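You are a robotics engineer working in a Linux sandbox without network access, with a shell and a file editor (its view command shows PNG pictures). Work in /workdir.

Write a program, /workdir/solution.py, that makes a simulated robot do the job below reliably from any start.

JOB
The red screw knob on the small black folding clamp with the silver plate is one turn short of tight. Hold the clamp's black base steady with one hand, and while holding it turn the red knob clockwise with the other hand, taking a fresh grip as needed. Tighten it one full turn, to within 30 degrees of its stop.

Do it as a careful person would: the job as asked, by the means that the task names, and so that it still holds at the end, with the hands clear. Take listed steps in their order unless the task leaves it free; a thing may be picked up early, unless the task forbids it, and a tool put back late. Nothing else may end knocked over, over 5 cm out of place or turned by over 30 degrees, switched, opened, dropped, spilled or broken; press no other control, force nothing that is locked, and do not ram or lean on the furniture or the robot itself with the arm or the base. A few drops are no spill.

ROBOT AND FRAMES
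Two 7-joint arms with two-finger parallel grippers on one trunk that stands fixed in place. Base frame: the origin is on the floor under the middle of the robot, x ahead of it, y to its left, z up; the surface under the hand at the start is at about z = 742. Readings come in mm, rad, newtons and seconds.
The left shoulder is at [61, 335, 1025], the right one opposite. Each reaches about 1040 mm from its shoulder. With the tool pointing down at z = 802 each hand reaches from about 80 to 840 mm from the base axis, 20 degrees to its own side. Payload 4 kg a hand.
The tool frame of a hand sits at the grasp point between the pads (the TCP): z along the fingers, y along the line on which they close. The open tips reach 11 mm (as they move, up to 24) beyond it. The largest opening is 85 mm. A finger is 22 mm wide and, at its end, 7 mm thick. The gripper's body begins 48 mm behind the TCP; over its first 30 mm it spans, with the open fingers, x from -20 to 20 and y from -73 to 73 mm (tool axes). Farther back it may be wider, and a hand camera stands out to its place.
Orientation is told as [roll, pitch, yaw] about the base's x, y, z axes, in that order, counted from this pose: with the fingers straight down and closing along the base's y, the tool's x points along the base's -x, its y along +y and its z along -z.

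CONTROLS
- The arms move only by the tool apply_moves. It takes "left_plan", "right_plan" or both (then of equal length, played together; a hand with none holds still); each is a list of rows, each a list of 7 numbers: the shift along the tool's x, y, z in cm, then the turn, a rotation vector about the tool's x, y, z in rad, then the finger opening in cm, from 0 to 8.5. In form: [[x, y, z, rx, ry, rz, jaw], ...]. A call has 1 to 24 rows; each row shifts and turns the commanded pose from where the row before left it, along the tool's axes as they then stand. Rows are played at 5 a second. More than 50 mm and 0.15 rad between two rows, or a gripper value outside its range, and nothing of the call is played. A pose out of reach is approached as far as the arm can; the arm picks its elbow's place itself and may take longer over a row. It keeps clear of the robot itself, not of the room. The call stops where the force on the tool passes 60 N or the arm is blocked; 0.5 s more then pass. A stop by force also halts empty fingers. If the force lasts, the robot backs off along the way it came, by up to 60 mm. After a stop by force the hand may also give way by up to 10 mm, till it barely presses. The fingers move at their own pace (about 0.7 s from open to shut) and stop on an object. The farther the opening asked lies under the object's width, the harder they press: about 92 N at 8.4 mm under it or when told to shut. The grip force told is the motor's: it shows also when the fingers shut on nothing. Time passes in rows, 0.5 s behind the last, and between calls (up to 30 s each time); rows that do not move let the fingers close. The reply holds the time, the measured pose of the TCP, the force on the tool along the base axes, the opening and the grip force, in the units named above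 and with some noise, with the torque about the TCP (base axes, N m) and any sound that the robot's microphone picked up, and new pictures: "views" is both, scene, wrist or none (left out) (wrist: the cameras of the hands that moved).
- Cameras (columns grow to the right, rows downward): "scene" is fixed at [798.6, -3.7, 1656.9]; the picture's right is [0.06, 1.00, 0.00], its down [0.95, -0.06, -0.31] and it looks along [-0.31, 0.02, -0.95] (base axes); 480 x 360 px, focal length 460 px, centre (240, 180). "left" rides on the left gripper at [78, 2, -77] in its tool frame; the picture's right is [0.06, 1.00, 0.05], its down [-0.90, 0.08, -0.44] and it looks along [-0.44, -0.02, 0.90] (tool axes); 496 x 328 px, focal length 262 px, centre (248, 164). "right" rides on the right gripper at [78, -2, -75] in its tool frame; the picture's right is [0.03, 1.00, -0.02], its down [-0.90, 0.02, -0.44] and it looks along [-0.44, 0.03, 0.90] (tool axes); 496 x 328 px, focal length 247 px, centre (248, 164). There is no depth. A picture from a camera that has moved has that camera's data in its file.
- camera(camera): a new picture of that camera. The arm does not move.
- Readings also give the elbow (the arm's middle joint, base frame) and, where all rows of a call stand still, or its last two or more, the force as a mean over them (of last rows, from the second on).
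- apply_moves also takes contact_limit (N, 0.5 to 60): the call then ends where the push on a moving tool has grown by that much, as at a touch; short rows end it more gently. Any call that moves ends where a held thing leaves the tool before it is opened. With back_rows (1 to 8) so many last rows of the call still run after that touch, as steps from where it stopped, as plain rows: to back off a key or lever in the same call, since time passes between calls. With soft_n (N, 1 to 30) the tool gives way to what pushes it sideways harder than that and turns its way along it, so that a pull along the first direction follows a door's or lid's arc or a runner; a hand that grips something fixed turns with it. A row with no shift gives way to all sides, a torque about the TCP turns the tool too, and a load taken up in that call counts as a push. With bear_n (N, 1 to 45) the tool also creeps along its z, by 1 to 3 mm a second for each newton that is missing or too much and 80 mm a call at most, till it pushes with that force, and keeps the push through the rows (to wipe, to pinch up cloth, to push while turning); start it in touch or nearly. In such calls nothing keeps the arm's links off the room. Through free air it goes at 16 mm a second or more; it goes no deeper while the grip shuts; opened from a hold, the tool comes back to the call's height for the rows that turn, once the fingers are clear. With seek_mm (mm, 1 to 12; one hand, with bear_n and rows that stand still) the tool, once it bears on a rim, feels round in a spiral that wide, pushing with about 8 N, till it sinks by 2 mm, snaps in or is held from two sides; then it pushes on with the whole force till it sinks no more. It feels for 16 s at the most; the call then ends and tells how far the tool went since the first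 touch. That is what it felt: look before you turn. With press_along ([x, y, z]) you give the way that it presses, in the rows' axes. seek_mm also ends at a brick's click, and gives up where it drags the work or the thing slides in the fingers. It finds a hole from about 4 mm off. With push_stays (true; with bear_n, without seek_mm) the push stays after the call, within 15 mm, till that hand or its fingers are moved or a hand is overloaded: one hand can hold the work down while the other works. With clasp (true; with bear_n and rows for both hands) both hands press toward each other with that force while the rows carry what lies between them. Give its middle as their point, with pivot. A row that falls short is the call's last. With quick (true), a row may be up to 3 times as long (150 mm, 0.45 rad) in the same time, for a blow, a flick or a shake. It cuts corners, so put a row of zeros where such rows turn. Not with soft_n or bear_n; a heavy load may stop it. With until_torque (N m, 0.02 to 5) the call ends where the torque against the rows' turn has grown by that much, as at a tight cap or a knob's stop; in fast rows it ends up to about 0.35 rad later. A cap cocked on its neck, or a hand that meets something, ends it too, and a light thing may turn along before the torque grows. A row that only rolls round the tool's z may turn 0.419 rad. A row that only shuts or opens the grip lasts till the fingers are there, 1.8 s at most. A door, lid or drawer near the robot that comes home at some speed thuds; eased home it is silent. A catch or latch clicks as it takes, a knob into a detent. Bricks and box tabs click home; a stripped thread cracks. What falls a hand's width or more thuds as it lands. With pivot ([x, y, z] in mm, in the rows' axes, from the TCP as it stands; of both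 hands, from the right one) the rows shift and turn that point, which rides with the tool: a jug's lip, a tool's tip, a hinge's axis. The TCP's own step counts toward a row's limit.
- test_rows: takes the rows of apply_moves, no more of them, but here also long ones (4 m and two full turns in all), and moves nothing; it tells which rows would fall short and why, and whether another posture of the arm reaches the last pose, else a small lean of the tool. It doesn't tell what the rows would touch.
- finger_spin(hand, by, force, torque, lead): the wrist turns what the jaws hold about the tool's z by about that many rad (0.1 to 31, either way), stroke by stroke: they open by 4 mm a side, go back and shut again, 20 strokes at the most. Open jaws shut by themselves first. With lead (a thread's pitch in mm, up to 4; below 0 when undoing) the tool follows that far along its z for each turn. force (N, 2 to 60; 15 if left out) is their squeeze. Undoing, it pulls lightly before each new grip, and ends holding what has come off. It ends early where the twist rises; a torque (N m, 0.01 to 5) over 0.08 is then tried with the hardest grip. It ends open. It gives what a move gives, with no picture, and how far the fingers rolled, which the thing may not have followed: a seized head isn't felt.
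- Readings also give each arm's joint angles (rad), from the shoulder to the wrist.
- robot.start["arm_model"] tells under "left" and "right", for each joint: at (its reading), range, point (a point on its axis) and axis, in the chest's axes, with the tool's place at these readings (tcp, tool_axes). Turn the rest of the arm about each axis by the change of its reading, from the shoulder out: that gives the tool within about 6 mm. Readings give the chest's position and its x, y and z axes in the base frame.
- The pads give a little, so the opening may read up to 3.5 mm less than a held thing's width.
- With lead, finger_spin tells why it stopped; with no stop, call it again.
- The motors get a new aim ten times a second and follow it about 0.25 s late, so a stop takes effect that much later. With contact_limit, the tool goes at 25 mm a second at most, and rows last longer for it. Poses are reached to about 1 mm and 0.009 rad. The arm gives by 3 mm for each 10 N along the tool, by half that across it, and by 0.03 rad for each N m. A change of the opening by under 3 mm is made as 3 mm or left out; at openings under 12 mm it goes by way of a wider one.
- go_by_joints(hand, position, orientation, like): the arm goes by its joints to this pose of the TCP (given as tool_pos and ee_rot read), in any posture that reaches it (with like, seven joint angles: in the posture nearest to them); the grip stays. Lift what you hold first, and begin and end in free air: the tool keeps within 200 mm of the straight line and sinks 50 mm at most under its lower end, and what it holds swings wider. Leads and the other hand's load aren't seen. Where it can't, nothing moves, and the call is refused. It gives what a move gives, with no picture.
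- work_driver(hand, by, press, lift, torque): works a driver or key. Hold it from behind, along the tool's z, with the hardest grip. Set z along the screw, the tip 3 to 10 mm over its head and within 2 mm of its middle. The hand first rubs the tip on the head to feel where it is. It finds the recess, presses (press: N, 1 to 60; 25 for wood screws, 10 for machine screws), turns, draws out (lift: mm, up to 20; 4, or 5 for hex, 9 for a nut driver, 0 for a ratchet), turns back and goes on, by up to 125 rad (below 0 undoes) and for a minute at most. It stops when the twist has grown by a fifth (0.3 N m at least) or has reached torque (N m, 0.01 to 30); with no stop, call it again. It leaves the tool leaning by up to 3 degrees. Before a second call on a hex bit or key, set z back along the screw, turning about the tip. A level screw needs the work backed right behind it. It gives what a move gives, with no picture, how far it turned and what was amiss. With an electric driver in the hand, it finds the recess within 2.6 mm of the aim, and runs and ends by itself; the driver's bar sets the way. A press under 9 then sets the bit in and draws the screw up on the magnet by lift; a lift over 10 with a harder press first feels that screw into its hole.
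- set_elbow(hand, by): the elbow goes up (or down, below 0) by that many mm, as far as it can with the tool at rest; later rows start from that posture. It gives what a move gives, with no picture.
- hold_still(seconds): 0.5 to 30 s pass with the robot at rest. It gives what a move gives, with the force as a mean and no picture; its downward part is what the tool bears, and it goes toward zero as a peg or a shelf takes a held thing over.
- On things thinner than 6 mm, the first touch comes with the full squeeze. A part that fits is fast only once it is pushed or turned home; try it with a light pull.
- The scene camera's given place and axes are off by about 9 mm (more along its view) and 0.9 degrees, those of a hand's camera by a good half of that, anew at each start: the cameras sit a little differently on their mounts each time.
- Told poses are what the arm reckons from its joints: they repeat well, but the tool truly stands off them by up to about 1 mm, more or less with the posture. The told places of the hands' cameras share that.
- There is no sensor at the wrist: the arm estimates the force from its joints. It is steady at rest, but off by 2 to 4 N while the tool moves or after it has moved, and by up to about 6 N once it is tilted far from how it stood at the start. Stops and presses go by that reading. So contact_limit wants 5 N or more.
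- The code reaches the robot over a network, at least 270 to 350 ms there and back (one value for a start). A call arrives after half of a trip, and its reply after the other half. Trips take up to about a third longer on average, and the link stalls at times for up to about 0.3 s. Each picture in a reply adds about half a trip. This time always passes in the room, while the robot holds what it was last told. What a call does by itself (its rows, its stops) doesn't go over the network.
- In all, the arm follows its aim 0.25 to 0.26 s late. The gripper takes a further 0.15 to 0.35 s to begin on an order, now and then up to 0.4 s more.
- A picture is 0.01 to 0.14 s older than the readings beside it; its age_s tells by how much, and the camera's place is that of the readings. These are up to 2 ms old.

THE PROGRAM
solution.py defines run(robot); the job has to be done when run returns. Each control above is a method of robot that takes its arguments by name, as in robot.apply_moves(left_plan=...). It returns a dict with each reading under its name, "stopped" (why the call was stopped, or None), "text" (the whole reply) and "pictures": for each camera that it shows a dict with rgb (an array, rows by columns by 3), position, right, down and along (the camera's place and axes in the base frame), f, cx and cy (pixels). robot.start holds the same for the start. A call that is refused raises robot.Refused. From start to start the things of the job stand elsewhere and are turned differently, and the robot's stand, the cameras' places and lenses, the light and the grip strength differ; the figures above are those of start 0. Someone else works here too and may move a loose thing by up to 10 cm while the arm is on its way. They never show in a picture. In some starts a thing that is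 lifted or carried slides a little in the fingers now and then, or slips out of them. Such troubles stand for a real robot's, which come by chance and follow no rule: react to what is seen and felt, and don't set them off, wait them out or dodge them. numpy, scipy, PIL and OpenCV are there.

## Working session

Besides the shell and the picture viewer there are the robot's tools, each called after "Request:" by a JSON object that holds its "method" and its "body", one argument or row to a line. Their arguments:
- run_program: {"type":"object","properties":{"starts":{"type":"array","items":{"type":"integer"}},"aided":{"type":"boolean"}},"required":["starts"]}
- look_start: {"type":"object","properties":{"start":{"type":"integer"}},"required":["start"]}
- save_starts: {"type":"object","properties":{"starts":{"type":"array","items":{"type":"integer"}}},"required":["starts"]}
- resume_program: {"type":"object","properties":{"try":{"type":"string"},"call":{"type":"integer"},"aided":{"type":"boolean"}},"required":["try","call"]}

Start 0 reads:
time: 0.0
left_tool_pos: [438.7, 137.7, 1119.3]
left_ee_rot: [0.0, -0.002, 0.0]
left_force: [0.0, 0.0, 0.0]
left_moment: [0.0, 0.0, 0.0]
left_width: 85.1
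left_grip_force: 0.0
left_joint angles: [0.138, 0.302, -0.475, 1.3, 0.136, 1.571, 2.546]
left_elbow: [182.0, 318.9, 1427.0]
right_tool_pos: [422.6, -179.1, 1068.4]
right_ee_rot: [-0.002, 0.0, 0.002]
right_force: [0.0, 0.0, 0.0]
right_moment: [0.0, 0.0, 0.0]
right_width: 85.1
right_grip_force: 0.0
right_joint angles: [-0.309, 0.333, -0.969, 1.536, 0.278, 1.419, 2.466]
right_elbow: [184.0, -378.0, 1424.0]
chest position: [-0.2, -0.0, 1024.7]
chest axes: [[1.0, 0.0002, 0.0], [-0.0002, 1.0, 0.0], [0.0, 0.0, 1.0]]
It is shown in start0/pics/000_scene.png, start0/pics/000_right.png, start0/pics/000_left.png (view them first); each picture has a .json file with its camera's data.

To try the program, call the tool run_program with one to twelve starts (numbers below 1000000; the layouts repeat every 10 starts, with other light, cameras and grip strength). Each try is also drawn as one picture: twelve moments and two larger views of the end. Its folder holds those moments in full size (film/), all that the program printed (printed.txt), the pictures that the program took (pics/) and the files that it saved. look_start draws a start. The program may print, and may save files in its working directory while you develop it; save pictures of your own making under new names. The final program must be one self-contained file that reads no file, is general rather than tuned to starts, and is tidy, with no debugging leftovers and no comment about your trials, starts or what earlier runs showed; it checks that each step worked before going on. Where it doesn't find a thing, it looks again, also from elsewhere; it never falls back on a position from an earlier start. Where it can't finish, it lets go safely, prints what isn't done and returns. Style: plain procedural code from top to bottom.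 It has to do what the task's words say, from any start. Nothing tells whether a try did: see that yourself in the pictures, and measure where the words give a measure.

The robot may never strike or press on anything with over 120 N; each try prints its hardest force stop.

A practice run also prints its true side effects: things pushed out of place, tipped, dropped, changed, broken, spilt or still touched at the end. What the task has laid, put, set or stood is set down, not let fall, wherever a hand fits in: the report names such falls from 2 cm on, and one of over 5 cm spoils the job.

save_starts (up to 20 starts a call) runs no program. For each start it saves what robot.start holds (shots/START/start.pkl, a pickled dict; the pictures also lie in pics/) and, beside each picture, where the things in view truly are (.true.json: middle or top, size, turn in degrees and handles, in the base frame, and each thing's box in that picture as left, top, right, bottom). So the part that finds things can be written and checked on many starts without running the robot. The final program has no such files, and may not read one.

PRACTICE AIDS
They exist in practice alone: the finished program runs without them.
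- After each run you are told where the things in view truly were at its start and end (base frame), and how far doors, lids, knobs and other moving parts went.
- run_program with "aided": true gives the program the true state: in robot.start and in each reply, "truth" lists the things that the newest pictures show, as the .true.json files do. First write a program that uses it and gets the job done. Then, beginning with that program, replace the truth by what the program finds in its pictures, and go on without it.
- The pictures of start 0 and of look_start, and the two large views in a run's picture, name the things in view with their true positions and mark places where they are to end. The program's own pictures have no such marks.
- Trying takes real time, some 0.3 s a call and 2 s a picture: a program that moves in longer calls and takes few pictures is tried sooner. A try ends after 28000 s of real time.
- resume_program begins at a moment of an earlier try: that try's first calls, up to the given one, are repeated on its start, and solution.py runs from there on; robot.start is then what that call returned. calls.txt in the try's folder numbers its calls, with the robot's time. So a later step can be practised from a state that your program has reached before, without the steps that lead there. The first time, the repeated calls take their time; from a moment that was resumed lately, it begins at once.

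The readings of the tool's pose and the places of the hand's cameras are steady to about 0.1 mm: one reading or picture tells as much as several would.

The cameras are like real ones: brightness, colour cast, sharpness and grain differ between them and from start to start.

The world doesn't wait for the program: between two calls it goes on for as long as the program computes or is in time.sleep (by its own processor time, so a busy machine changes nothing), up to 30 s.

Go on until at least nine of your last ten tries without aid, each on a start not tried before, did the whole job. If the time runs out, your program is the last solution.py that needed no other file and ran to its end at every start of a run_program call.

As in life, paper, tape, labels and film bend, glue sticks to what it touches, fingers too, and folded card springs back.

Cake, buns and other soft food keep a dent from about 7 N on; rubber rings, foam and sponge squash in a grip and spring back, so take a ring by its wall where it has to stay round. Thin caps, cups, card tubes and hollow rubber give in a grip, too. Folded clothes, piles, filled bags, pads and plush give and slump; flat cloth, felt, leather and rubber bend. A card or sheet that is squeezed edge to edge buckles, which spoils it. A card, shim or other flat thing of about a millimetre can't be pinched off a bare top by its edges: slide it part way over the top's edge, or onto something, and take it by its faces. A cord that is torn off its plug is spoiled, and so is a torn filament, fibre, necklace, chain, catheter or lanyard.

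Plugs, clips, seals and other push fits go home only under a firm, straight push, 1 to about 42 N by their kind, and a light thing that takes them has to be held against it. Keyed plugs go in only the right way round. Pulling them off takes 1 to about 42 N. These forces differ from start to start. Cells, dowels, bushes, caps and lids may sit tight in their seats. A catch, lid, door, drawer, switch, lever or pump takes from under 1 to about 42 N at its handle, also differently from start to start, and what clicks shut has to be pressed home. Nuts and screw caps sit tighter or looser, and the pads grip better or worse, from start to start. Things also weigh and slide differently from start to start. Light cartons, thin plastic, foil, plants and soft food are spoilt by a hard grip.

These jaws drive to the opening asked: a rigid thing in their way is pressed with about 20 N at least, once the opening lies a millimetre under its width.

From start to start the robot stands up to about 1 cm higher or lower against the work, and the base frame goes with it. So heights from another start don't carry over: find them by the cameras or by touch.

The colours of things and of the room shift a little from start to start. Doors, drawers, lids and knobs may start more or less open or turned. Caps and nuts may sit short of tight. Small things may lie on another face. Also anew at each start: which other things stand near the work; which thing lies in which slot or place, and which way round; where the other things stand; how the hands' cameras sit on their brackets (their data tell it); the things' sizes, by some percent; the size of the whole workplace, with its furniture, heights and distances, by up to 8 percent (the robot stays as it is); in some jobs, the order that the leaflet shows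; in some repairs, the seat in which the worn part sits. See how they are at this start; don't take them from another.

```bash
cd /workdir; ls -laR . | head -50; cat start0/pics/*.json
```

```text
.:
total 16
drwxr-xr-x  4 agent agent 4096 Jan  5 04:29 .
drwxr-xr-x 22 root  root  4096 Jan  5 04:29 ..
drwxr-xr-x  2 agent agent 4096 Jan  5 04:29 pics
drwxr-xr-x  3 agent agent 4096 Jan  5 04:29 start0

./pics:
total 8
drwxr-xr-x 2 agent agent 4096 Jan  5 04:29 .
drwxr-xr-x 4 agent agent 4096 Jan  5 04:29 ..

./start0:
total 12
drwxr-xr-x 3 agent agent 4096 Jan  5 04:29 .
drwxr-xr-x 4 agent agent 4096 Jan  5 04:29 ..
drwxr-xr-x 2 agent agent 4096 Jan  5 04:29 pics

./start0/pics:
total 724
drwxr-xr-x 2 agent agent   4096 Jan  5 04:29 .
drwxr-xr-x 3 agent agent   4096 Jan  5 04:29 ..
-rw-r--r-- 1 agent agent    198 Jan  1  1970 000_left.json
-rw-r--r-- 1 agent agent 248206 Jan  1  1970 000_left.png
-rw-r--r-- 1 agent agent    197 Jan  1  1970 000_right.json
-rw-r--r-- 1 agent agent 198349 Jan  1  1970 000_right.png
-rw-r--r-- 1 agent agent    192 Jan  1  1970 000_scene.json
-rw-r--r-- 1 agent agent 267641 Jan  1  1970 000_scene.png
{"position": [361.2, 140.1, 1196.6], "right": [-0.0579, 0.9968, -0.0555], "down": [0.8942, 0.0764, 0.4411], "along": [0.4439, -0.0241, -0.8957], "f": 261.8, "cx": 248.0, "cy": 164.0, "age_s": 0.044}{"position": [345.2, -181.8, 1143.7], "right": [-0.0351, 0.9992, 0.0192], "down": [0.8984, 0.0231, 0.4387], "along": [0.4379, 0.0326, -0.8984], "f": 246.9, "cx": 248.0, "cy": 164.0, "age_s": 0.047}{"position": [798.6, -3.7, 1656.9], "right": [0.0619, 0.9981, 0.0], "down": [0.9502, -0.0589, -0.306], "along": [-0.3054, 0.0189, -0.952], "f": 460.0, "cx": 240.0, "cy": 180.0, "age_s": 0.126}
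```

View /workdir/start0/pics/000_scene.png

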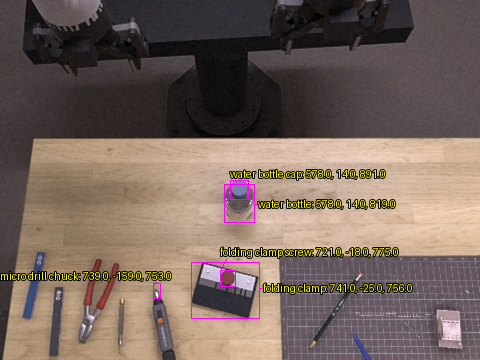

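View /workdir/start0/pics/000_right.png

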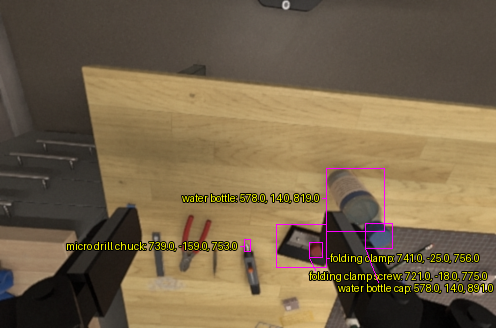

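View /workdir/start0/pics/000_left.png

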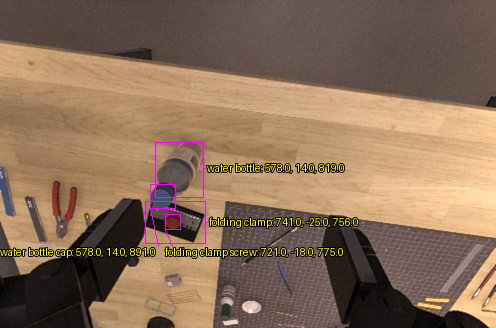

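Request:
{"method": "save_starts", "body": {
  "starts": [0,1,2,3,4,5,6,7,8,9,10,11,12,13,14,15,16,17,18,19]
}}

```text
shots/0: start.pkl, pics/000_scene.true.json, pics/000_right.true.json, pics/000_left.true.json
shots/1: start.pkl, pics/000_scene.true.json, pics/000_right.true.json, pics/000_left.true.json
shots/2: start.pkl, pics/000_scene.true.json, pics/000_right.true.json, pics/000_left.true.json
shots/3: start.pkl, pics/000_scene.true.json, pics/000_right.true.json, pics/000_left.true.json
shots/4: start.pkl, pics/000_scene.true.json, pics/000_right.true.json, pics/000_left.true.json
shots/5: start.pkl, pics/000_scene.true.json, pics/000_right.true.json, pics/000_left.true.json
shots/6: start.pkl, pics/000_scene.true.json, pics/000_right.true.json, pics/000_left.true.json
shots/7: start.pkl, pics/000_scene.true.json, pics/000_right.true.json, pics/000_left.true.json
shots/8: start.pkl, pics/000_scene.true.json, pics/000_right.true.json, pics/000_left.true.json
shots/9: start.pkl, pics/000_scene.true.json, pics/000_right.true.json, pics/000_left.true.json
shots/10: start.pkl, pics/000_scene.true.json, pics/000_right.true.json, pics/000_left.true.json
shots/11: start.pkl, pics/000_scene.true.json, pics/000_right.true.json, pics/000_left.true.json
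shots/12: start.pkl, pics/000_scene.true.json, pics/000_right.true.json, pics/000_left.true.json
shots/13: start.pkl, pics/000_scene.true.json, pics/000_right.true.json, pics/000_left.true.json
shots/14: start.pkl, pics/000_scene.true.json, pics/000_right.true.json, pics/000_left.true.json
shots/15: start.pkl, pics/000_scene.true.json, pics/000_right.true.json, pics/000_left.true.json
shots/16: start.pkl, pics/000_scene.true.json, pics/000_right.true.json, pics/000_left.true.json
shots/17: start.pkl, pics/000_scene.true.json, pics/000_right.true.json, pics/000_left.true.json
shots/18: start.pkl, pics/000_scene.true.json, pics/000_right.true.json, pics/000_left.true.json
shots/19: start.pkl, pics/000_scene.true.json, pics/000_right.true.json, pics/000_left.true.json
```

```bash
cd /workdir; ls shots/0 shots/0/pics; cat shots/0/pics/000_scene.true.json; echo; python3 -c "
import pickle
d=pickle.load(open('shots/0/start.pkl','rb'))
for k,v in d.items():
    if k=='pictures':
        for c,p in v.items(): print(c,{a:(b if a!='rgb' else b.shape) for a,b in p.items()})
    else: print(k,repr(v))
"; nproc; free -g; python3 -c "import cv2,scipy,numpy;print(cv2.__version__,scipy.__version__,numpy.__version__)"; pip list 2>/dev/null
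```

```text
shots/0:
pics
start.pkl

shots/0/pics:
000_left.json
000_left.png
000_left.true.json
000_right.json
000_right.png
000_right.true.json
000_scene.json
000_scene.png
000_scene.true.json
{"time_s": 0.0, "things": [{"name": "folding clamp", "centre": [741.0, -25.0, 756.0], "size": [117.0, 82.0, 29.0], "yaw": 72.0, "tilt": 0, "foot_top_z": [742.0, 771.0], "box": [191, 262, 259, 318]}, {"name": "folding clamp screw", "centre": [721.0, -18.0, 775.0], "handles": [[721.0, -18.0, 777.0]], "moves": "turns", "axis": [0.0, 0.0, -1.0], "pivot": [721.0, -18.0, 775.0], "now": 720.0, "shut_open": [0.0, 1080.0], "box": [220, 270, 235, 286]}, {"name": "water bottle cap", "centre": [578.0, 14.0, 891.0], "size": [31.0, 31.0, 16.0], "yaw": 67.0, "tilt": 0, "foot_top_z": [883.0, 899.0], "box": [230, 180, 248, 199]}, {"name": "water bottle", "centre": [578.0, 14.0, 819.0], "size": [56.0, 56.0, 154.0], "yaw": 67.0, "tilt": 0, "foot_top_z": [742.0, 896.0], "box": [224, 184, 254, 222]}, {"name": "micro drill chuck", "centre": [739.0, -159.0, 753.0], "moves": "turns", "axis": [-0.98, -0.18, 0.0], "pivot": [739.0, -159.0, 753.0], "now": 0.0, "shut_open": [0.0, 360.0], "box": [153, 283, 160, 298]}]}
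stopped None
text 'time: 0.0\nleft_tool_pos: [438.7, 137.7, 1119.3]\nleft_ee_rot: [0.0, -0.002, 0.0]\nleft_force: [0.0, 0.0, 0.0]\nleft_moment: [0.0, 0.0, 0.0]\nleft_width: 85.1\nleft_grip_force: 0.0\nleft_joint angles: [0.138, 0.302, -0.475, 1.3, 0.136, 1.571, 2.546]\nleft_elbow: [182.0, 318.9, 1427.0]\nright_tool_pos: [422.6, -179.1, 1068.4]\nright_ee_rot: [-0.002, 0.0, 0.002]\nright_force: [0.0, 0.0, 0.0]\nright_moment: [0.0, 0.0, 0.0]\nright_width: 85.1\nright_grip_force: 0.0\nright_joint angles: [-0.309, 0.333, -0.969, 1.536, 0.278, 1.419, 2.466]\nright_elbow: [184.0, -378.0, 1424.0]\nchest position: [-0.2, -0.0, 1024.7]\nchest axes: [[1.0, 0.0002, 0.0], [-0.0002, 1.0, 0.0], [0.0, 0.0, 1.0]]'
time 0.0
left_tool_pos [438.7, 137.7, 1119.3]
left_ee_rot [0.0, -0.002, 0.0]
left_force [0.0, 0.0, 0.0]
left_moment [0.0, 0.0, 0.0]
left_width 85.1
left_grip_force 0.0
left_joint angles [0.138, 0.302, -0.475, 1.3, 0.136, 1.571, 2.546]
left_elbow [182.0, 318.9, 1427.0]
right_tool_pos [422.6, -179.1, 1068.4]
right_ee_rot [-0.002, 0.0, 0.002]
right_force [0.0, 0.0, 0.0]
right_moment [0.0, 0.0, 0.0]
right_width 85.1
right_grip_force 0.0
right_joint angles [-0.309, 0.333, -0.969, 1.536, 0.278, 1.419, 2.466]
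right_elbow [184.0, -378.0, 1424.0]
chest position [-0.2, -0.0, 1024.7]
chest axes [[1.0, 0.0002, 0.0], [-0.0002, 1.0, 0.0], [0.0, 0.0, 1.0]]
scene {'position': array([ 798.6,   -3.7, 1656.9]), 'right': array([0.0619, 0.9981, 0.    ]), 'down': array([ 0.9502, -0.0589, -0.306 ]), 'along': array([-0.3054,  0.0189, -0.952 ]), 'f': 460.0, 'cx': 240.0, 'cy': 180.0, 'age_s': 0.126, 'rgb': (360, 480, 3)}
right {'position': array([ 345.2, -181.8, 1143.7]), 'right': array([-0.0351,  0.9992,  0.0192]), 'down': array([0.8984, 0.0231, 0.4387]), 'along': array([ 0.4379,  0.0326, -0.8984]), 'f': 246.9, 'cx': 248.0, 'cy': 164.0, 'age_s': 0.047, 'rgb': (328, 496, 3)}
left {'position': array([ 361.2,  140.1, 1196.6]), 'right': array([-0.0579,  0.9968, -0.0555]), 'down': array([0.8942, 0.0764, 0.4411]), 'along': array([ 0.4439, -0.0241, -0.8957]), 'f': 261.8, 'cx': 248.0, 'cy': 164.0, 'age_s': 0.044, 'rgb': (328, 496, 3)}
arm_model {'left': {'at': [0.13823, 0.30124, -0.47473, 1.29992, 0.13631, 1.57062, 2.54678], 'range': [[-3.05433, 3.05433], [-2.19911, 2.19911], [-3.05433, 3.05433], [0.03491, 2.53073], [-3.05433, 3.05433], [-2.04204, 2.04204], [-3.05433, 3.05433]], 'point': [[60.0, 330.0, -128.4], [60.7, 335.3, 0.0], [123.4, 333.0, 200.9], [181.7, 319.2, 402.7], [350.9, 197.3, 403.8], [438.5, 137.8, 403.9], [438.7, 137.6, 236.5]], 'axis': [[0.0, 0.0, -1.0], [0.1377, 0.9905, 0.0], [0.2938, -0.0409, 0.955], [0.5549, 0.8208, -0.1356], [0.8285, -0.5599, 0.0012], [0.5599, 0.8285, 0.0002], [0.0014, -0.0006, -1.0]], 'slides': [False, False, False, False, False, False, False], 'tcp': [438.9, 137.5, 94.4], 'tool_axes': [[-1.0, -0.0005, -0.0014], [-0.0005, 1.0, -0.0006], [0.0014, -0.0006, -1.0]]}, 'right': {'at': [-0.3091, 0.33371, -0.96813, 1.53554, 0.27751, 1.41948, 2.46685], 'range': [[-3.05433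, 3.05433], [-2.19911, 2.19911], [-3.05433, 3.05433], [0.03491, 2.53073], [-3.05433, 3.05433], [-2.04204, 2.04204], [-3.05433, 3.05433]], 'point': [[60.0, -330.0, -128.4], [58.4, -335.1, 0.0], [122.1, -362.2, 198.8], [184.1, -378.2, 399.3], [341.2, -244.4, 369.2], [422.8, -178.8, 353.1], [422.6, -179.0, 185.7]], 'axis': [[0.0, 0.0, 1.0], [0.3042, 0.9526, 0.0], [-0.312, 0.0997, -0.9448], [-0.5691, 0.7767, 0.2699], [-0.7713, -0.618, 0.1523], [-0.6254, 0.7803, -0.0009], [0.0007, 0.0017, 1.0]], 'slides': [False, False, False, False, False, False, False], 'tcp': [422.5, -179.2, 43.6], 'tool_axes': [[-1.0, -0.0009, 0.0007], [-0.0009, 1.0, -0.0017], [-0.0007, -0.0017, -1.0]]}}
2
               total        used        free      shared  buff/cache   available
Mem:               3           0           3           0           0           3
Swap:              0           0           0
4.12.0 1.16.1 2.3.5
```

```bash
cd /workdir; python3 -c "
import json,pickle
for s in range(20):
    d=pickle.load(open(f'shots/{s}/start.pkl','rb'))
    print(s,d['left_tool_pos'],d['right_tool_pos'],d['pictures']['scene']['position'],d['pictures']['scene']['along'],d['pictures']['scene']['f'], d['chest position'])
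    seen={}
    for c in ('scene','left','right'):
        t=json.load(open(f'shots/{s}/pics/000_{c}.true.json'))
        t=t if isinstance(t,list) else t.get('things',t)
        for o in t:
            seen.setdefault(o['name'],o)
    for n,o in seen.items(): print('    ',{k:v for k,v in o.items() if k!='box'})
"
python3 -c "
import pickle,numpy as np
from PIL import Image
for k in range(2):
  ims=[pickle.load(open(f'shots/{s}/start.pkl','rb'))['pictures']['scene']['rgb'] for s in range(10*k,10*k+10)]
  ims+= [ims[0]*0]*2
  Image.fromarray(np.vstack([np.hstack(ims[i*4:i*4+4]) for i in range(3)])).save(f'pics/sheet{k}.png')
"
```

```text
0 [438.7, 137.7, 1119.3] [422.6, -179.1, 1068.4] [ 798.6   -3.7 1656.9] [-0.3054  0.0189 -0.952 ] 460.0 [-0.2, -0.0, 1024.7]
     {'name': 'folding clamp', 'centre': [741.0, -25.0, 756.0], 'size': [117.0, 82.0, 29.0], 'yaw': 72.0, 'tilt': 0, 'foot_top_z': [742.0, 771.0]}
     {'name': 'folding clamp screw', 'centre': [721.0, -18.0, 775.0], 'handles': [[721.0, -18.0, 777.0]], 'moves': 'turns', 'axis': [0.0, 0.0, -1.0], 'pivot': [721.0, -18.0, 775.0], 'now': 720.0, 'shut_open': [0.0, 1080.0]}
     {'name': 'water bottle cap', 'centre': [578.0, 14.0, 891.0], 'size': [31.0, 31.0, 16.0], 'yaw': 67.0, 'tilt': 0, 'foot_top_z': [883.0, 899.0]}
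     {'name': 'water bottle', 'centre': [578.0, 14.0, 819.0], 'size': [56.0, 56.0, 154.0], 'yaw': 67.0, 'tilt': 0, 'foot_top_z': [742.0, 896.0]}
     {'name': 'micro drill chuck', 'centre': [739.0, -159.0, 753.0], 'moves': 'turns', 'axis': [-0.98, -0.18, 0.0], 'pivot': [739.0, -159.0, 753.0], 'now': 0.0, 'shut_open': [0.0, 360.0]}
1 [434.4, 151.4, 1138.1] [395.3, -234.5, 1177.7] [ 838.9 -196.4 1701.7] [-0.3938  0.1082 -0.9128] 429.6 [0.2, -0.1, 1024.8]
     {'name': 'folding clamp', 'centre': [701.0, -78.0, 812.0], 'size': [126.0, 88.0, 32.0], 'yaw': -27.0, 'tilt': 0, 'foot_top_z': [796.0, 828.0]}
     {'name': 'folding clamp screw', 'centre': [711.0, -57.0, 832.0], 'handles': [[711.0, -57.0, 834.0]], 'moves': 'turns', 'axis': [0.0, 0.0, -1.0], 'pivot': [711.0, -57.0, 832.0], 'now': 720.0, 'shut_open': [0.0, 1080.0]}
     {'name': 'water bottle cap', 'centre': [607.0, -235.0, 958.0], 'size': [33.0, 33.0, 17.0], 'yaw': -168.0, 'tilt': 0, 'foot_top_z': [949.0, 966.0]}
     {'name': 'water bottle', 'centre': [607.0, -235.0, 879.0], 'size': [61.0, 61.0, 166.0], 'yaw': -168.0, 'tilt': 0, 'foot_top_z': [796.0, 962.0]}
2 [349.0, 140.8, 1204.7] [413.4, -201.5, 1146.3] [ 502.4  108.3 1766. ] [ 0.0722 -0.222  -0.9724] 494.5 [0.0, -0.0, 1024.8]
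     {'name': 'folding clamp', 'centre': [688.0, 3.0, 823.0], 'size': [128.0, 90.0, 32.0], 'yaw': -114.0, 'tilt': 0, 'foot_top_z': [807.0, 839.0]}
     {'name': 'folding clamp screw', 'centre': [709.0, -6.0, 843.0], 'handles': [[709.0, -6.0, 845.0]], 'moves': 'turns', 'axis': [0.0, 0.0, -1.0], 'pivot': [709.0, -6.0, 843.0], 'now': 720.0, 'shut_open': [0.0, 1080.0]}
     {'name': 'water bottle cap', 'centre': [586.0, -162.0, 970.0], 'size': [34.0, 34.0, 17.0], 'yaw': -11.0, 'tilt': 0, 'foot_top_z': [962.0, 979.0]}
     {'name': 'water bottle', 'centre': [586.0, -162.0, 891.0], 'size': [62.0, 62.0, 169.0], 'yaw': -11.0, 'tilt': 0, 'foot_top_z': [807.0, 975.0]}
3 [369.9, 71.7, 1158.8] [461.1, -424.8, 1091.8] [ 741.8 -128.7 1767.7] [-0.2599 -0.0059 -0.9656] 491.0 [-0.1, 0.0, 1024.7]
     {'name': 'folding clamp', 'centre': [675.0, -176.0, 817.0], 'size': [127.0, 89.0, 32.0], 'yaw': -111.0, 'tilt': 0, 'foot_top_z': [801.0, 833.0]}
     {'name': 'folding clamp screw', 'centre': [696.0, -185.0, 837.0], 'handles': [[696.0, -185.0, 840.0]], 'moves': 'turns', 'axis': [0.0, 0.0, -1.0], 'pivot': [696.0, -185.0, 837.0], 'now': 720.0, 'shut_open': [0.0, 1080.0]}
     {'name': 'water bottle cap', 'centre': [603.0, 43.0, 964.0], 'size': [34.0, 34.0, 17.0], 'yaw': 18.0, 'tilt': 0, 'foot_top_z': [956.0, 973.0]}
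     {'name': 'water bottle', 'centre': [603.0, 43.0, 885.0], 'size': [61.0, 61.0, 168.0], 'yaw': 18.0, 'tilt': 0, 'foot_top_z': [801.0, 969.0]}
     {'name': 'sanding stick', 'centre': [721.0, -449.0, 805.0], 'size': [147.0, 19.0, 6.0], 'yaw': 7.0, 'tilt': 0, 'foot_top_z': [801.0, 808.0]}
     {'name': 'pin vice', 'centre': [740.0, -308.0, 806.0], 'size': [111.0, 10.0, 9.0], 'yaw': -21.0, 'tilt': 0, 'foot_top_z': [801.0, 810.0]}
     {'name': 'pliers', 'centre': [783.0, -368.0, 810.0], 'size': [192.0, 45.0, 17.0], 'yaw': 4.0, 'tilt': 1, 'foot_top_z': [800.0, 820.0], 'handles': [[738.0, -363.0, 809.0]]}
     {'name': 'folding clamp plate', 'centre': [696.0, -184.0, 818.0], 'moves': 'slides', 'axis': [0.0, 0.0, -1.0], 'now': 2.1, 'shut_open': [0.0, 3.0]}
4 [430.6, 159.7, 1062.1] [498.5, -216.4, 1036.7] [ 769.6    8.1 1616.4] [-0.3143 -0.0277 -0.9489] 494.5 [-0.1, -0.0, 1024.9]
     {'name': 'folding clamp', 'centre': [668.0, -17.0, 741.0], 'size': [116.0, 81.0, 29.0], 'yaw': 16.0, 'tilt': 0, 'foot_top_z': [727.0, 756.0]}
     {'name': 'folding clamp screw', 'centre': [662.0, 3.0, 760.0], 'handles': [[662.0, 3.0, 762.0]], 'moves': 'turns', 'axis': [0.0, 0.0, -1.0], 'pivot': [662.0, 3.0, 760.0], 'now': 720.0, 'shut_open': [0.0, 1080.0]}
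     {'name': 'water bottle cap', 'centre': [623.0, -212.0, 867.0], 'size': [29.0, 29.0, 15.0], 'yaw': -104.0, 'tilt': 0, 'foot_top_z': [859.0, 874.0]}
     {'name': 'water bottle', 'centre': [623.0, -212.0, 799.0], 'size': [53.0, 53.0, 144.0], 'yaw': -104.0, 'tilt': 0, 'foot_top_z': [727.0, 871.0]}
     {'name': 'micro drill chuck', 'centre': [716.0, -170.0, 738.0], 'moves': 'turns', 'axis': [-0.96, -0.29, 0.0], 'pivot': [716.0, -170.0, 738.0], 'now': -0.0, 'shut_open': [0.0, 360.0]}
     {'name': 'pin vice', 'centre': [724.0, -237.0, 731.0], 'size': [102.0, 9.0, 8.0], 'yaw': 18.0, 'tilt': 0, 'foot_top_z': [727.0, 735.0]}
     {'name': 'pliers', 'centre': [711.0, -310.0, 734.0], 'size': [155.0, 36.0, 14.0], 'yaw': 1.0, 'tilt': 1, 'foot_top_z': [725.0, 742.0], 'handles': [[675.0, -304.0, 733.0]]}
     {'name': 'micro drill switch', 'centre': [765.0, -155.0, 754.0], 'handles': [[765.0, -155.0, 755.0]], 'moves': 'slides', 'axis': [-0.96, -0.29, 0.0], 'now': -0.0, 'shut_open': [0.0, 14.0]}
     {'name': 'sanding stick', 'centre': [683.0, -394.0, 730.0], 'size': [129.0, 17.0, 6.0], 'yaw': -5.0, 'tilt': 0, 'foot_top_z': [727.0, 733.0]}
     {'name': 'folding clamp plate', 'centre': [662.0, 2.0, 742.0], 'moves': 'slides', 'axis': [0.0, 0.0, -1.0], 'now': 1.9, 'shut_open': [0.0, 3.0]}
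     {'name': 'cordless micro drill', 'centre': [771.0, -154.0, 738.0], 'size': [23.0, 23.0, 100.0], 'yaw': -73.0, 'tilt': 90, 'foot_top_z': [727.0, 750.0]}
     {'name': 'pencil', 'centre': [728.0, 156.0, 733.0], 'size': [180.0, 8.0, 7.0], 'yaw': -41.0, 'tilt': 0, 'foot_top_z': [730.0, 736.0]}
5 [407.7, 212.4, 1139.0] [353.1, -129.8, 1153.0] [ 739.6 -112.5 1730.7] [-0.3048  0.1016 -0.947 ] 415.0 [0.0, 0.1, 1024.9]
     {'name': 'folding clamp', 'centre': [694.0, -4.0, 842.0], 'size': [130.0, 91.0, 32.0], 'yaw': 12.0, 'tilt': 0, 'foot_top_z': [826.0, 859.0]}
     {'name': 'folding clamp screw', 'centre': [689.0, 20.0, 863.0], 'handles': [[689.0, 20.0, 865.0]], 'moves': 'turns', 'axis': [0.0, 0.0, -1.0], 'pivot': [689.0, 20.0, 863.0], 'now': 720.0, 'shut_open': [0.0, 1080.0]}
     {'name': 'water bottle cap', 'centre': [609.0, -166.0, 992.0], 'size': [34.0, 34.0, 17.0], 'yaw': -90.0, 'tilt': 0, 'foot_top_z': [983.0, 1001.0]}
     {'name': 'water bottle', 'centre': [609.0, -166.0, 911.0], 'size': [62.0, 62.0, 171.0], 'yaw': -90.0, 'tilt': 0, 'foot_top_z': [826.0, 997.0]}
6 [514.5, 175.2, 1016.9] [502.3, -359.3, 1007.4] [ 883.5 -118.2 1618.1] [-0.3759  0.0273 -0.9263] 494.5 [0.1, 0.0, 1024.8]
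     {'name': 'folding clamp', 'centre': [723.0, -91.0, 721.0], 'size': [112.0, 78.0, 28.0], 'yaw': 113.0, 'tilt': 0, 'foot_top_z': [707.0, 735.0]}
     {'name': 'folding clamp screw', 'centre': [704.0, -99.0, 738.0], 'handles': [[704.0, -99.0, 740.0]], 'moves': 'turns', 'axis': [0.0, 0.0, -1.0], 'pivot': [704.0, -99.0, 738.0], 'now': 720.0, 'shut_open': [0.0, 1080.0]}
     {'name': 'water bottle cap', 'centre': [559.0, -140.0, 846.0], 'size': [29.0, 29.0, 15.0], 'yaw': 47.0, 'tilt': 0, 'foot_top_z': [839.0, 853.0]}
     {'name': 'water bottle', 'centre': [559.0, -140.0, 778.0], 'size': [52.0, 52.0, 143.0], 'yaw': 47.0, 'tilt': 0, 'foot_top_z': [707.0, 850.0]}
     {'name': 'pliers', 'centre': [696.0, -343.0, 714.0], 'size': [173.0, 40.0, 16.0], 'yaw': -7.0, 'tilt': 1, 'foot_top_z': [705.0, 724.0], 'handles': [[657.0, -330.0, 714.0]]}
     {'name': 'pin vice', 'centre': [672.0, -253.0, 711.0], 'size': [98.0, 9.0, 8.0], 'yaw': -25.0, 'tilt': 0, 'foot_top_z': [707.0, 715.0]}
     {'name': 'sanding stick', 'centre': [685.0, -426.0, 709.0], 'size': [124.0, 16.0, 6.0], 'yaw': -7.0, 'tilt': 0, 'foot_top_z': [707.0, 712.0]}
     {'name': 'pencil', 'centre': [736.0, 98.0, 713.0], 'size': [173.0, 8.0, 7.0], 'yaw': -44.0, 'tilt': 0, 'foot_top_z': [709.0, 716.0]}
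     {'name': 'micro drill chuck', 'centre': [709.0, -218.0, 718.0], 'moves': 'turns', 'axis': [-1.0, 0.03, 0.0], 'pivot': [709.0, -218.0, 718.0], 'now': -0.0, 'shut_open': [0.0, 360.0]}
     {'name': 'drill bit', 'centre': [785.0, 233.0, 710.0], 'size': [40.0, 2.0, 2.0], 'yaw': -143.0, 'tilt': 0, 'foot_top_z': [709.0, 712.0]}
     {'name': 'cordless micro drill', 'centre': [764.0, -220.0, 718.0], 'size': [22.0, 22.0, 96.0], 'yaw': -92.0, 'tilt': 90, 'foot_top_z': [707.0, 729.0]}
     {'name': 'skylight deckhouse', 'centre': [789.0, 296.0, 723.0], 'size': [40.0, 64.0, 27.0], 'yaw': -100.0, 'tilt': 0, 'foot_top_z': [709.0, 736.0]}
     {'name': 'curved tweezers leg', 'centre': [822.0, 141.0, 713.0], 'moves': 'turns', 'axis': [-0.36, 0.93, 0.0], 'pivot': [785.0, 127.0, 711.0], 'now': -0.0, 'shut_open': [0.0, 3.0]}
     {'name': 'folding clamp plate', 'centre': [705.0, -99.0, 721.0], 'moves': 'slides', 'axis': [0.0, 0.0, -1.0], 'now': 1.9, 'shut_open': [0.0, 3.0]}
7 [430.9, 160.5, 1119.1] [403.9, -220.0, 1164.4] [ 817.8 -191.3 1691.1] [-0.3745  0.1074 -0.921 ] 412.5 [0.0, -0.1, 1024.8]
     {'name': 'folding clamp', 'centre': [728.0, -99.0, 793.0], 'size': [124.0, 87.0, 31.0], 'yaw': 81.0, 'tilt': 0, 'foot_top_z': [778.0, 809.0]}
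     {'name': 'folding clamp screw', 'centre': [706.0, -96.0, 813.0], 'handles': [[706.0, -96.0, 815.0]], 'moves': 'turns', 'axis': [0.0, 0.0, -1.0], 'pivot': [706.0, -96.0, 813.0], 'now': 720.0, 'shut_open': [0.0, 1080.0]}
     {'name': 'water bottle cap', 'centre': [583.0, -107.0, 936.0], 'size': [33.0, 33.0, 17.0], 'yaw': 41.0, 'tilt': 0, 'foot_top_z': [928.0, 944.0]}
     {'name': 'water bottle', 'centre': [583.0, -107.0, 859.0], 'size': [60.0, 60.0, 163.0], 'yaw': 41.0, 'tilt': 0, 'foot_top_z': [778.0, 941.0]}
8 [362.9, 99.0, 1150.6] [400.9, -225.8, 1165.6] [ 772.6 -120.6 1713.2] [-0.3341  0.0258 -0.9422] 420.9 [-0.0, 0.0, 1024.9]
     {'name': 'folding clamp', 'centre': [694.0, -39.0, 816.0], 'size': [126.0, 88.0, 31.0], 'yaw': -48.0, 'tilt': 0, 'foot_top_z': [800.0, 831.0]}
     {'name': 'folding clamp screw', 'centre': [712.0, -24.0, 835.0], 'handles': [[712.0, -24.0, 838.0]], 'moves': 'turns', 'axis': [0.0, 0.0, -1.0], 'pivot': [712.0, -24.0, 835.0], 'now': 720.0, 'shut_open': [0.0, 1080.0]}
     {'name': 'water bottle cap', 'centre': [581.0, 169.0, 961.0], 'size': [33.0, 33.0, 17.0], 'yaw': 109.0, 'tilt': 0, 'foot_top_z': [952.0, 969.0]}
     {'name': 'water bottle', 'centre': [581.0, 169.0, 883.0], 'size': [61.0, 61.0, 166.0], 'yaw': 109.0, 'tilt': 0, 'foot_top_z': [800.0, 966.0]}
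9 [359.2, 110.6, 1159.3] [340.9, -158.8, 1184.6] [ 724.7  -18.4 1770.1] [-0.2655  0.0333 -0.9635] 342.5 [0.2, 0.0, 1024.8]
     {'name': 'folding clamp', 'centre': [774.0, -25.0, 819.0], 'size': [126.0, 88.0, 31.0], 'yaw': -123.0, 'tilt': 0, 'foot_top_z': [803.0, 834.0]}
     {'name': 'folding clamp screw', 'centre': [794.0, -37.0, 838.0], 'handles': [[794.0, -37.0, 841.0]], 'moves': 'turns', 'axis': [0.0, 0.0, -1.0], 'pivot': [794.0, -37.0, 839.0], 'now': 720.0, 'shut_open': [0.0, 1080.0]}
     {'name': 'water bottle cap', 'centre': [583.0, 28.0, 964.0], 'size': [33.0, 33.0, 17.0], 'yaw': 156.0, 'tilt': 0, 'foot_top_z': [955.0, 972.0]}
     {'name': 'water bottle', 'centre': [583.0, 28.0, 886.0], 'size': [61.0, 61.0, 166.0], 'yaw': 156.0, 'tilt': 0, 'foot_top_z': [803.0, 969.0]}
10 [423.2, 179.3, 1092.5] [488.1, -239.2, 1043.9] [ 602.5   26.1 1701.7] [-0.0011 -0.1798 -0.9837] 494.5 [-0.0, 0.1, 1024.8]
     {'name': 'folding clamp', 'centre': [741.0, -25.0, 756.0], 'size': [117.0, 82.0, 29.0], 'yaw': 72.0, 'tilt': 0, 'foot_top_z': [742.0, 771.0]}
     {'name': 'folding clamp screw', 'centre': [721.0, -18.0, 775.0], 'handles': [[721.0, -18.0, 777.0]], 'moves': 'turns', 'axis': [0.0, 0.0, -1.0], 'pivot': [721.0, -18.0, 775.0], 'now': 720.0, 'shut_open': [0.0, 1080.0]}
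     {'name': 'water bottle cap', 'centre': [578.0, 14.0, 891.0], 'size': [31.0, 31.0, 16.0], 'yaw': 67.0, 'tilt': 0, 'foot_top_z': [883.0, 899.0]}
     {'name': 'water bottle', 'centre': [578.0, 14.0, 819.0], 'size': [56.0, 56.0, 154.0], 'yaw': 67.0, 'tilt': 0, 'foot_top_z': [742.0, 896.0]}
     {'name': 'pliers', 'centre': [740.0, -285.0, 749.0], 'size': [155.0, 36.0, 14.0], 'yaw': -18.0, 'tilt': 1, 'foot_top_z': [740.0, 757.0], 'handles': [[708.0, -267.0, 748.0]]}
     {'name': 'micro drill chuck', 'centre': [739.0, -159.0, 753.0], 'moves': 'turns', 'axis': [-0.98, -0.18, 0.0], 'pivot': [739.0, -159.0, 753.0], 'now': 0.0, 'shut_open': [0.0, 360.0]}
     {'name': 'sanding stick', 'centre': [704.0, -400.0, 745.0], 'size': [128.0, 16.0, 6.0], 'yaw': -10.0, 'tilt': 0, 'foot_top_z': [742.0, 748.0]}
     {'name': 'pin vice', 'centre': [795.0, -230.0, 746.0], 'size': [102.0, 10.0, 8.0], 'yaw': -3.0, 'tilt': 0, 'foot_top_z': [742.0, 750.0]}
     {'name': 'folding clamp plate', 'centre': [721.0, -19.0, 757.0], 'moves': 'slides', 'axis': [0.0, 0.0, -1.0], 'now': 1.9, 'shut_open': [0.0, 3.0]}
     {'name': 'cordless micro drill', 'centre': [796.0, -148.0, 753.0], 'size': [23.0, 23.0, 100.0], 'yaw': -79.0, 'tilt': 90, 'foot_top_z': [742.0, 765.0]}
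11 [436.3, 145.9, 1096.3] [410.3, -207.9, 1149.2] [ 837.3 -104.1 1687.4] [-0.3453  0.0399 -0.9376] 477.1 [-0.2, -0.0, 1024.8]
     {'name': 'folding clamp', 'centre': [701.0, -78.0, 812.0], 'size': [126.0, 88.0, 32.0], 'yaw': -27.0, 'tilt': 0, 'foot_top_z': [796.0, 828.0]}
     {'name': 'folding clamp screw', 'centre': [711.0, -57.0, 832.0], 'handles': [[711.0, -57.0, 834.0]], 'moves': 'turns', 'axis': [0.0, 0.0, -1.0], 'pivot': [711.0, -57.0, 832.0], 'now': 720.0, 'shut_open': [0.0, 1080.0]}
     {'name': 'water bottle cap', 'centre': [607.0, -235.0, 958.0], 'size': [33.0, 33.0, 17.0], 'yaw': -168.0, 'tilt': 0, 'foot_top_z': [949.0, 966.0]}
     {'name': 'water bottle', 'centre': [607.0, -235.0, 879.0], 'size': [61.0, 61.0, 166.0], 'yaw': -168.0, 'tilt': 0, 'foot_top_z': [796.0, 962.0]}
     {'name': 'folding clamp plate', 'centre': [710.0, -58.0, 812.0], 'moves': 'slides', 'axis': [0.0, 0.0, -1.0], 'now': 2.1, 'shut_open': [0.0, 3.0]}
12 [436.6, 142.7, 1124.8] [424.6, -176.3, 1148.5] [ 784.1   -5.3 1694.1] [-0.3048 -0.0132 -0.9523] 494.5 [0.0, -0.1, 1024.9]
     {'name': 'folding clamp', 'centre': [688.0, 3.0, 823.0], 'size': [128.0, 90.0, 32.0], 'yaw': -114.0, 'tilt': 0, 'foot_top_z': [807.0, 839.0]}
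     {'name': 'folding clamp screw', 'centre': [709.0, -6.0, 843.0], 'handles': [[709.0, -6.0, 845.0]], 'moves': 'turns', 'axis': [0.0, 0.0, -1.0], 'pivot': [709.0, -6.0, 843.0], 'now': 720.0, 'shut_open': [0.0, 1080.0]}
     {'name': 'water bottle cap', 'centre': [586.0, -162.0, 970.0], 'size': [34.0, 34.0, 17.0], 'yaw': -11.0, 'tilt': 0, 'foot_top_z': [962.0, 979.0]}
     {'name': 'water bottle', 'centre': [586.0, -162.0, 891.0], 'size': [62.0, 62.0, 169.0], 'yaw': -11.0, 'tilt': 0, 'foot_top_z': [807.0, 975.0]}
     {'name': 'folding clamp plate', 'centre': [708.0, -5.0, 823.0], 'moves': 'slides', 'axis': [0.0, 0.0, -1.0], 'now': 2.1, 'shut_open': [0.0, 3.0]}
13 [372.1, 56.2, 1178.1] [375.8, -265.6, 1167.1] [ 616.1  165.6 1690.2] [-0.1744 -0.4617 -0.8697] 494.5 [-0.1, 0.2, 1024.7]
     {'name': 'folding clamp', 'centre': [675.0, -176.0, 817.0], 'size': [127.0, 89.0, 32.0], 'yaw': -111.0, 'tilt': 0, 'foot_top_z': [801.0, 833.0]}
     {'name': 'folding clamp screw', 'centre': [696.0, -185.0, 837.0], 'handles': [[696.0, -185.0, 840.0]], 'moves': 'turns', 'axis': [0.0, 0.0, -1.0], 'pivot': [696.0, -185.0, 837.0], 'now': 720.0, 'shut_open': [0.0, 1080.0]}
     {'name': 'water bottle cap', 'centre': [603.0, 43.0, 964.0], 'size': [34.0, 34.0, 17.0], 'yaw': 18.0, 'tilt': 0, 'foot_top_z': [956.0, 973.0]}
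     {'name': 'water bottle', 'centre': [603.0, 43.0, 885.0], 'size': [61.0, 61.0, 168.0], 'yaw': 18.0, 'tilt': 0, 'foot_top_z': [801.0, 969.0]}
14 [410.5, 206.4, 1087.0] [479.7, -255.4, 1070.9] [ 741.8  -27.4 1675.2] [-0.2554  0.0073 -0.9668] 494.5 [-0.1, -0.2, 1024.8]
     {'name': 'folding clamp', 'centre': [668.0, -17.0, 741.0], 'size': [116.0, 81.0, 29.0], 'yaw': 16.0, 'tilt': 0, 'foot_top_z': [727.0, 756.0]}
     {'name': 'folding clamp screw', 'centre': [662.0, 3.0, 760.0], 'handles': [[662.0, 3.0, 762.0]], 'moves': 'turns', 'axis': [0.0, 0.0, -1.0], 'pivot': [662.0, 3.0, 760.0], 'now': 720.0, 'shut_open': [0.0, 1080.0]}
     {'name': 'water bottle cap', 'centre': [623.0, -212.0, 867.0], 'size': [29.0, 29.0, 15.0], 'yaw': -104.0, 'tilt': 0, 'foot_top_z': [859.0, 874.0]}
     {'name': 'water bottle', 'centre': [623.0, -212.0, 799.0], 'size': [53.0, 53.0, 144.0], 'yaw': -104.0, 'tilt': 0, 'foot_top_z': [727.0, 871.0]}
     {'name': 'pliers', 'centre': [711.0, -310.0, 734.0], 'size': [155.0, 36.0, 14.0], 'yaw': 1.0, 'tilt': 1, 'foot_top_z': [725.0, 742.0], 'handles': [[675.0, -304.0, 733.0]]}
     {'name': 'pin vice', 'centre': [724.0, -237.0, 731.0], 'size': [102.0, 9.0, 8.0], 'yaw': 18.0, 'tilt': 0, 'foot_top_z': [727.0, 735.0]}
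     {'name': 'micro drill chuck', 'centre': [716.0, -170.0, 738.0], 'moves': 'turns', 'axis': [-0.96, -0.29, 0.0], 'pivot': [716.0, -170.0, 738.0], 'now': -0.0, 'shut_open': [0.0, 360.0]}
     {'name': 'sanding stick', 'centre': [683.0, -394.0, 730.0], 'size': [129.0, 17.0, 6.0], 'yaw': -5.0, 'tilt': 0, 'foot_top_z': [727.0, 733.0]}
15 [419.8, 187.6, 1096.1] [333.8, -172.2, 1175.6] [ 739.8 -203.7 1734.5] [-0.2959  0.1892 -0.9363] 475.5 [-0.0, 0.0, 1024.8]
     {'name': 'folding clamp', 'centre': [694.0, -4.0, 842.0], 'size': [130.0, 91.0, 32.0], 'yaw': 12.0, 'tilt': 0, 'foot_top_z': [826.0, 859.0]}
     {'name': 'folding clamp screw', 'centre': [689.0, 20.0, 863.0], 'handles': [[689.0, 20.0, 865.0]], 'moves': 'turns', 'axis': [0.0, 0.0, -1.0], 'pivot': [689.0, 20.0, 863.0], 'now': 720.0, 'shut_open': [0.0, 1080.0]}
     {'name': 'water bottle cap', 'centre': [609.0, -166.0, 992.0], 'size': [34.0, 34.0, 17.0], 'yaw': -90.0, 'tilt': 0, 'foot_top_z': [983.0, 1001.0]}
     {'name': 'water bottle', 'centre': [609.0, -166.0, 911.0], 'size': [62.0, 62.0, 171.0], 'yaw': -90.0, 'tilt': 0, 'foot_top_z': [826.0, 997.0]}
     {'name': 'folding clamp plate', 'centre': [689.0, 18.0, 843.0], 'moves': 'slides', 'axis': [0.0, 0.0, -1.0], 'now': 2.2, 'shut_open': [0.0, 3.0]}
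16 [529.8, 121.7, 1020.6] [534.4, -360.7, 997.3] [ 785.1 -362.8 1576. ] [-0.2603  0.3882 -0.884 ] 492.9 [-0.0, -0.0, 1024.7]
     {'name': 'folding clamp', 'centre': [723.0, -91.0, 721.0], 'size': [112.0, 78.0, 28.0], 'yaw': 113.0, 'tilt': 0, 'foot_top_z': [707.0, 735.0]}
     {'name': 'folding clamp screw', 'centre': [704.0, -99.0, 738.0], 'handles': [[704.0, -99.0, 740.0]], 'moves': 'turns', 'axis': [0.0, 0.0, -1.0], 'pivot': [704.0, -99.0, 738.0], 'now': 720.0, 'shut_open': [0.0, 1080.0]}
     {'name': 'water bottle cap', 'centre': [559.0, -140.0, 846.0], 'size': [29.0, 29.0, 15.0], 'yaw': 47.0, 'tilt': 0, 'foot_top_z': [839.0, 853.0]}
     {'name': 'water bottle', 'centre': [559.0, -140.0, 778.0], 'size': [52.0, 52.0, 143.0], 'yaw': 47.0, 'tilt': 0, 'foot_top_z': [707.0, 850.0]}
     {'name': 'pliers', 'centre': [696.0, -343.0, 714.0], 'size': [173.0, 40.0, 16.0], 'yaw': -7.0, 'tilt': 1, 'foot_top_z': [705.0, 724.0], 'handles': [[657.0, -330.0, 714.0]]}
     {'name': 'sanding stick', 'centre': [685.0, -426.0, 709.0], 'size': [124.0, 16.0, 6.0], 'yaw': -7.0, 'tilt': 0, 'foot_top_z': [707.0, 712.0]}
     {'name': 'pin vice', 'centre': [672.0, -253.0, 711.0], 'size': [98.0, 9.0, 8.0], 'yaw': -25.0, 'tilt': 0, 'foot_top_z': [707.0, 715.0]}
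     {'name': 'micro drill chuck', 'centre': [709.0, -218.0, 718.0], 'moves': 'turns', 'axis': [-1.0, 0.03, 0.0], 'pivot': [709.0, -218.0, 718.0], 'now': -0.0, 'shut_open': [0.0, 360.0]}
     {'name': 'pencil', 'centre': [736.0, 98.0, 713.0], 'size': [173.0, 8.0, 7.0], 'yaw': -44.0, 'tilt': 0, 'foot_top_z': [709.0, 716.0]}
     {'name': 'micro drill switch', 'centre': [759.0, -220.0, 732.0], 'handles': [[759.0, -220.0, 734.0]], 'moves': 'slides', 'axis': [-1.0, 0.03, 0.0], 'now': -0.0, 'shut_open': [0.0, 13.0]}
     {'name': 'cordless micro drill', 'centre': [764.0, -220.0, 718.0], 'size': [22.0, 22.0, 96.0], 'yaw': -92.0, 'tilt': 90, 'foot_top_z': [707.0, 729.0]}
     {'name': 'folding clamp plate', 'centre': [705.0, -99.0, 721.0], 'moves': 'slides', 'axis': [0.0, 0.0, -1.0], 'now': 1.9, 'shut_open': [0.0, 3.0]}
     {'name': 'curved tweezers leg', 'centre': [822.0, 141.0, 713.0], 'moves': 'turns', 'axis': [-0.36, 0.93, 0.0], 'pivot': [785.0, 127.0, 711.0], 'now': -0.0, 'shut_open': [0.0, 3.0]}
     {'name': 'curved tweezers', 'centre': [836.0, 146.0, 710.0], 'size': [129.0, 11.0, 2.0], 'yaw': 21.0, 'tilt': 0, 'foot_top_z': [709.0, 711.0]}
     {'name': 'micro drill battery', 'centre': [830.0, -222.0, 718.0], 'size': [21.0, 21.0, 35.0], 'yaw': -92.0, 'tilt': 90, 'foot_top_z': [707.0, 729.0]}
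17 [435.5, 147.5, 1072.8] [454.3, -299.0, 1094.6] [ 660.1  -80.8 1721.4] [-0.1683  0.0512 -0.9844] 442.9 [-0.1, 0.1, 1024.8]
     {'name': 'folding clamp', 'centre': [728.0, -100.0, 793.0], 'size': [124.0, 87.0, 31.0], 'yaw': 81.0, 'tilt': 0, 'foot_top_z': [778.0, 809.0]}
     {'name': 'folding clamp screw', 'centre': [706.0, -96.0, 813.0], 'handles': [[706.0, -96.0, 815.0]], 'moves': 'turns', 'axis': [0.0, 0.0, -1.0], 'pivot': [706.0, -96.0, 813.0], 'now': 720.0, 'shut_open': [0.0, 1080.0]}
     {'name': 'water bottle cap', 'centre': [583.0, -108.0, 936.0], 'size': [33.0, 33.0, 17.0], 'yaw': 41.0, 'tilt': 0, 'foot_top_z': [928.0, 944.0]}
     {'name': 'water bottle', 'centre': [583.0, -108.0, 859.0], 'size': [60.0, 60.0, 163.0], 'yaw': 41.0, 'tilt': 0, 'foot_top_z': [778.0, 941.0]}
     {'name': 'pin vice', 'centre': [639.0, -307.0, 782.0], 'size': [108.0, 10.0, 9.0], 'yaw': 38.0, 'tilt': 0, 'foot_top_z': [778.0, 786.0]}
     {'name': 'pliers', 'centre': [638.0, -375.0, 786.0], 'size': [181.0, 42.0, 16.0], 'yaw': 7.0, 'tilt': 1, 'foot_top_z': [776.0, 795.0], 'handles': [[595.0, -373.0, 785.0]]}
     {'name': 'micro drill chuck', 'centre': [670.0, -244.0, 790.0], 'moves': 'turns', 'axis': [-0.93, -0.36, 0.0], 'pivot': [670.0, -244.0, 790.0], 'now': -0.0, 'shut_open': [0.0, 360.0]}
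     {'name': 'sanding stick', 'centre': [675.0, -449.0, 781.0], 'size': [137.0, 18.0, 7.0], 'yaw': -5.0, 'tilt': 0, 'foot_top_z': [778.0, 784.0]}
     {'name': 'pencil', 'centre': [737.0, 125.0, 784.0], 'size': [192.0, 8.0, 7.0], 'yaw': -43.0, 'tilt': 0, 'foot_top_z': [781.0, 788.0]}
     {'name': 'cordless micro drill', 'centre': [728.0, -222.0, 790.0], 'size': [25.0, 25.0, 106.0], 'yaw': -69.0, 'tilt': 90, 'foot_top_z': [778.0, 802.0]}
     {'name': 'folding clamp plate', 'centre': [706.0, -97.0, 793.0], 'moves': 'slides', 'axis': [0.0, 0.0, -1.0], 'now': 2.1, 'shut_open': [0.0, 3.0]}
18 [359.7, 110.6, 1142.5] [408.6, -209.5, 1151.0] [ 805.5  -15.  1698.4] [-0.3518 -0.0126 -0.936 ] 456.2 [-0.0, 0.2, 1024.9]
     {'name': 'folding clamp', 'centre': [694.0, -39.0, 816.0], 'size': [126.0, 88.0, 31.0], 'yaw': -48.0, 'tilt': 0, 'foot_top_z': [800.0, 831.0]}
     {'name': 'folding clamp screw', 'centre': [712.0, -24.0, 835.0], 'handles': [[712.0, -24.0, 838.0]], 'moves': 'turns', 'axis': [0.0, 0.0, -1.0], 'pivot': [712.0, -24.0, 835.0], 'now': 720.0, 'shut_open': [0.0, 1080.0]}
     {'name': 'water bottle cap', 'centre': [581.0, 169.0, 961.0], 'size': [33.0, 33.0, 17.0], 'yaw': 109.0, 'tilt': 0, 'foot_top_z': [952.0, 969.0]}
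     {'name': 'water bottle', 'centre': [581.0, 169.0, 883.0], 'size': [61.0, 61.0, 166.0], 'yaw': 109.0, 'tilt': 0, 'foot_top_z': [800.0, 966.0]}
19 [357.8, 116.4, 1183.6] [351.4, -135.5, 1168.1] [ 703.1   -8.5 1768.8] [-0.2263  0.0334 -0.9735] 351.4 [-0.0, -0.1, 1024.7]
     {'name': 'folding clamp', 'centre': [774.0, -25.0, 819.0], 'size': [126.0, 88.0, 31.0], 'yaw': -123.0, 'tilt': 0, 'foot_top_z': [803.0, 834.0]}
     {'name': 'folding clamp screw', 'centre': [794.0, -37.0, 838.0], 'handles': [[794.0, -37.0, 841.0]], 'moves': 'turns', 'axis': [0.0, 0.0, -1.0], 'pivot': [794.0, -37.0, 839.0], 'now': 720.0, 'shut_open': [0.0, 1080.0]}
     {'name': 'water bottle cap', 'centre': [583.0, 28.0, 964.0], 'size': [33.0, 33.0, 17.0], 'yaw': 156.0, 'tilt': 0, 'foot_top_z': [955.0, 972.0]}
     {'name': 'water bottle', 'centre': [583.0, 28.0, 886.0], 'size': [61.0, 61.0, 166.0], 'yaw': 156.0, 'tilt': 0, 'foot_top_z': [803.0, 969.0]}
```

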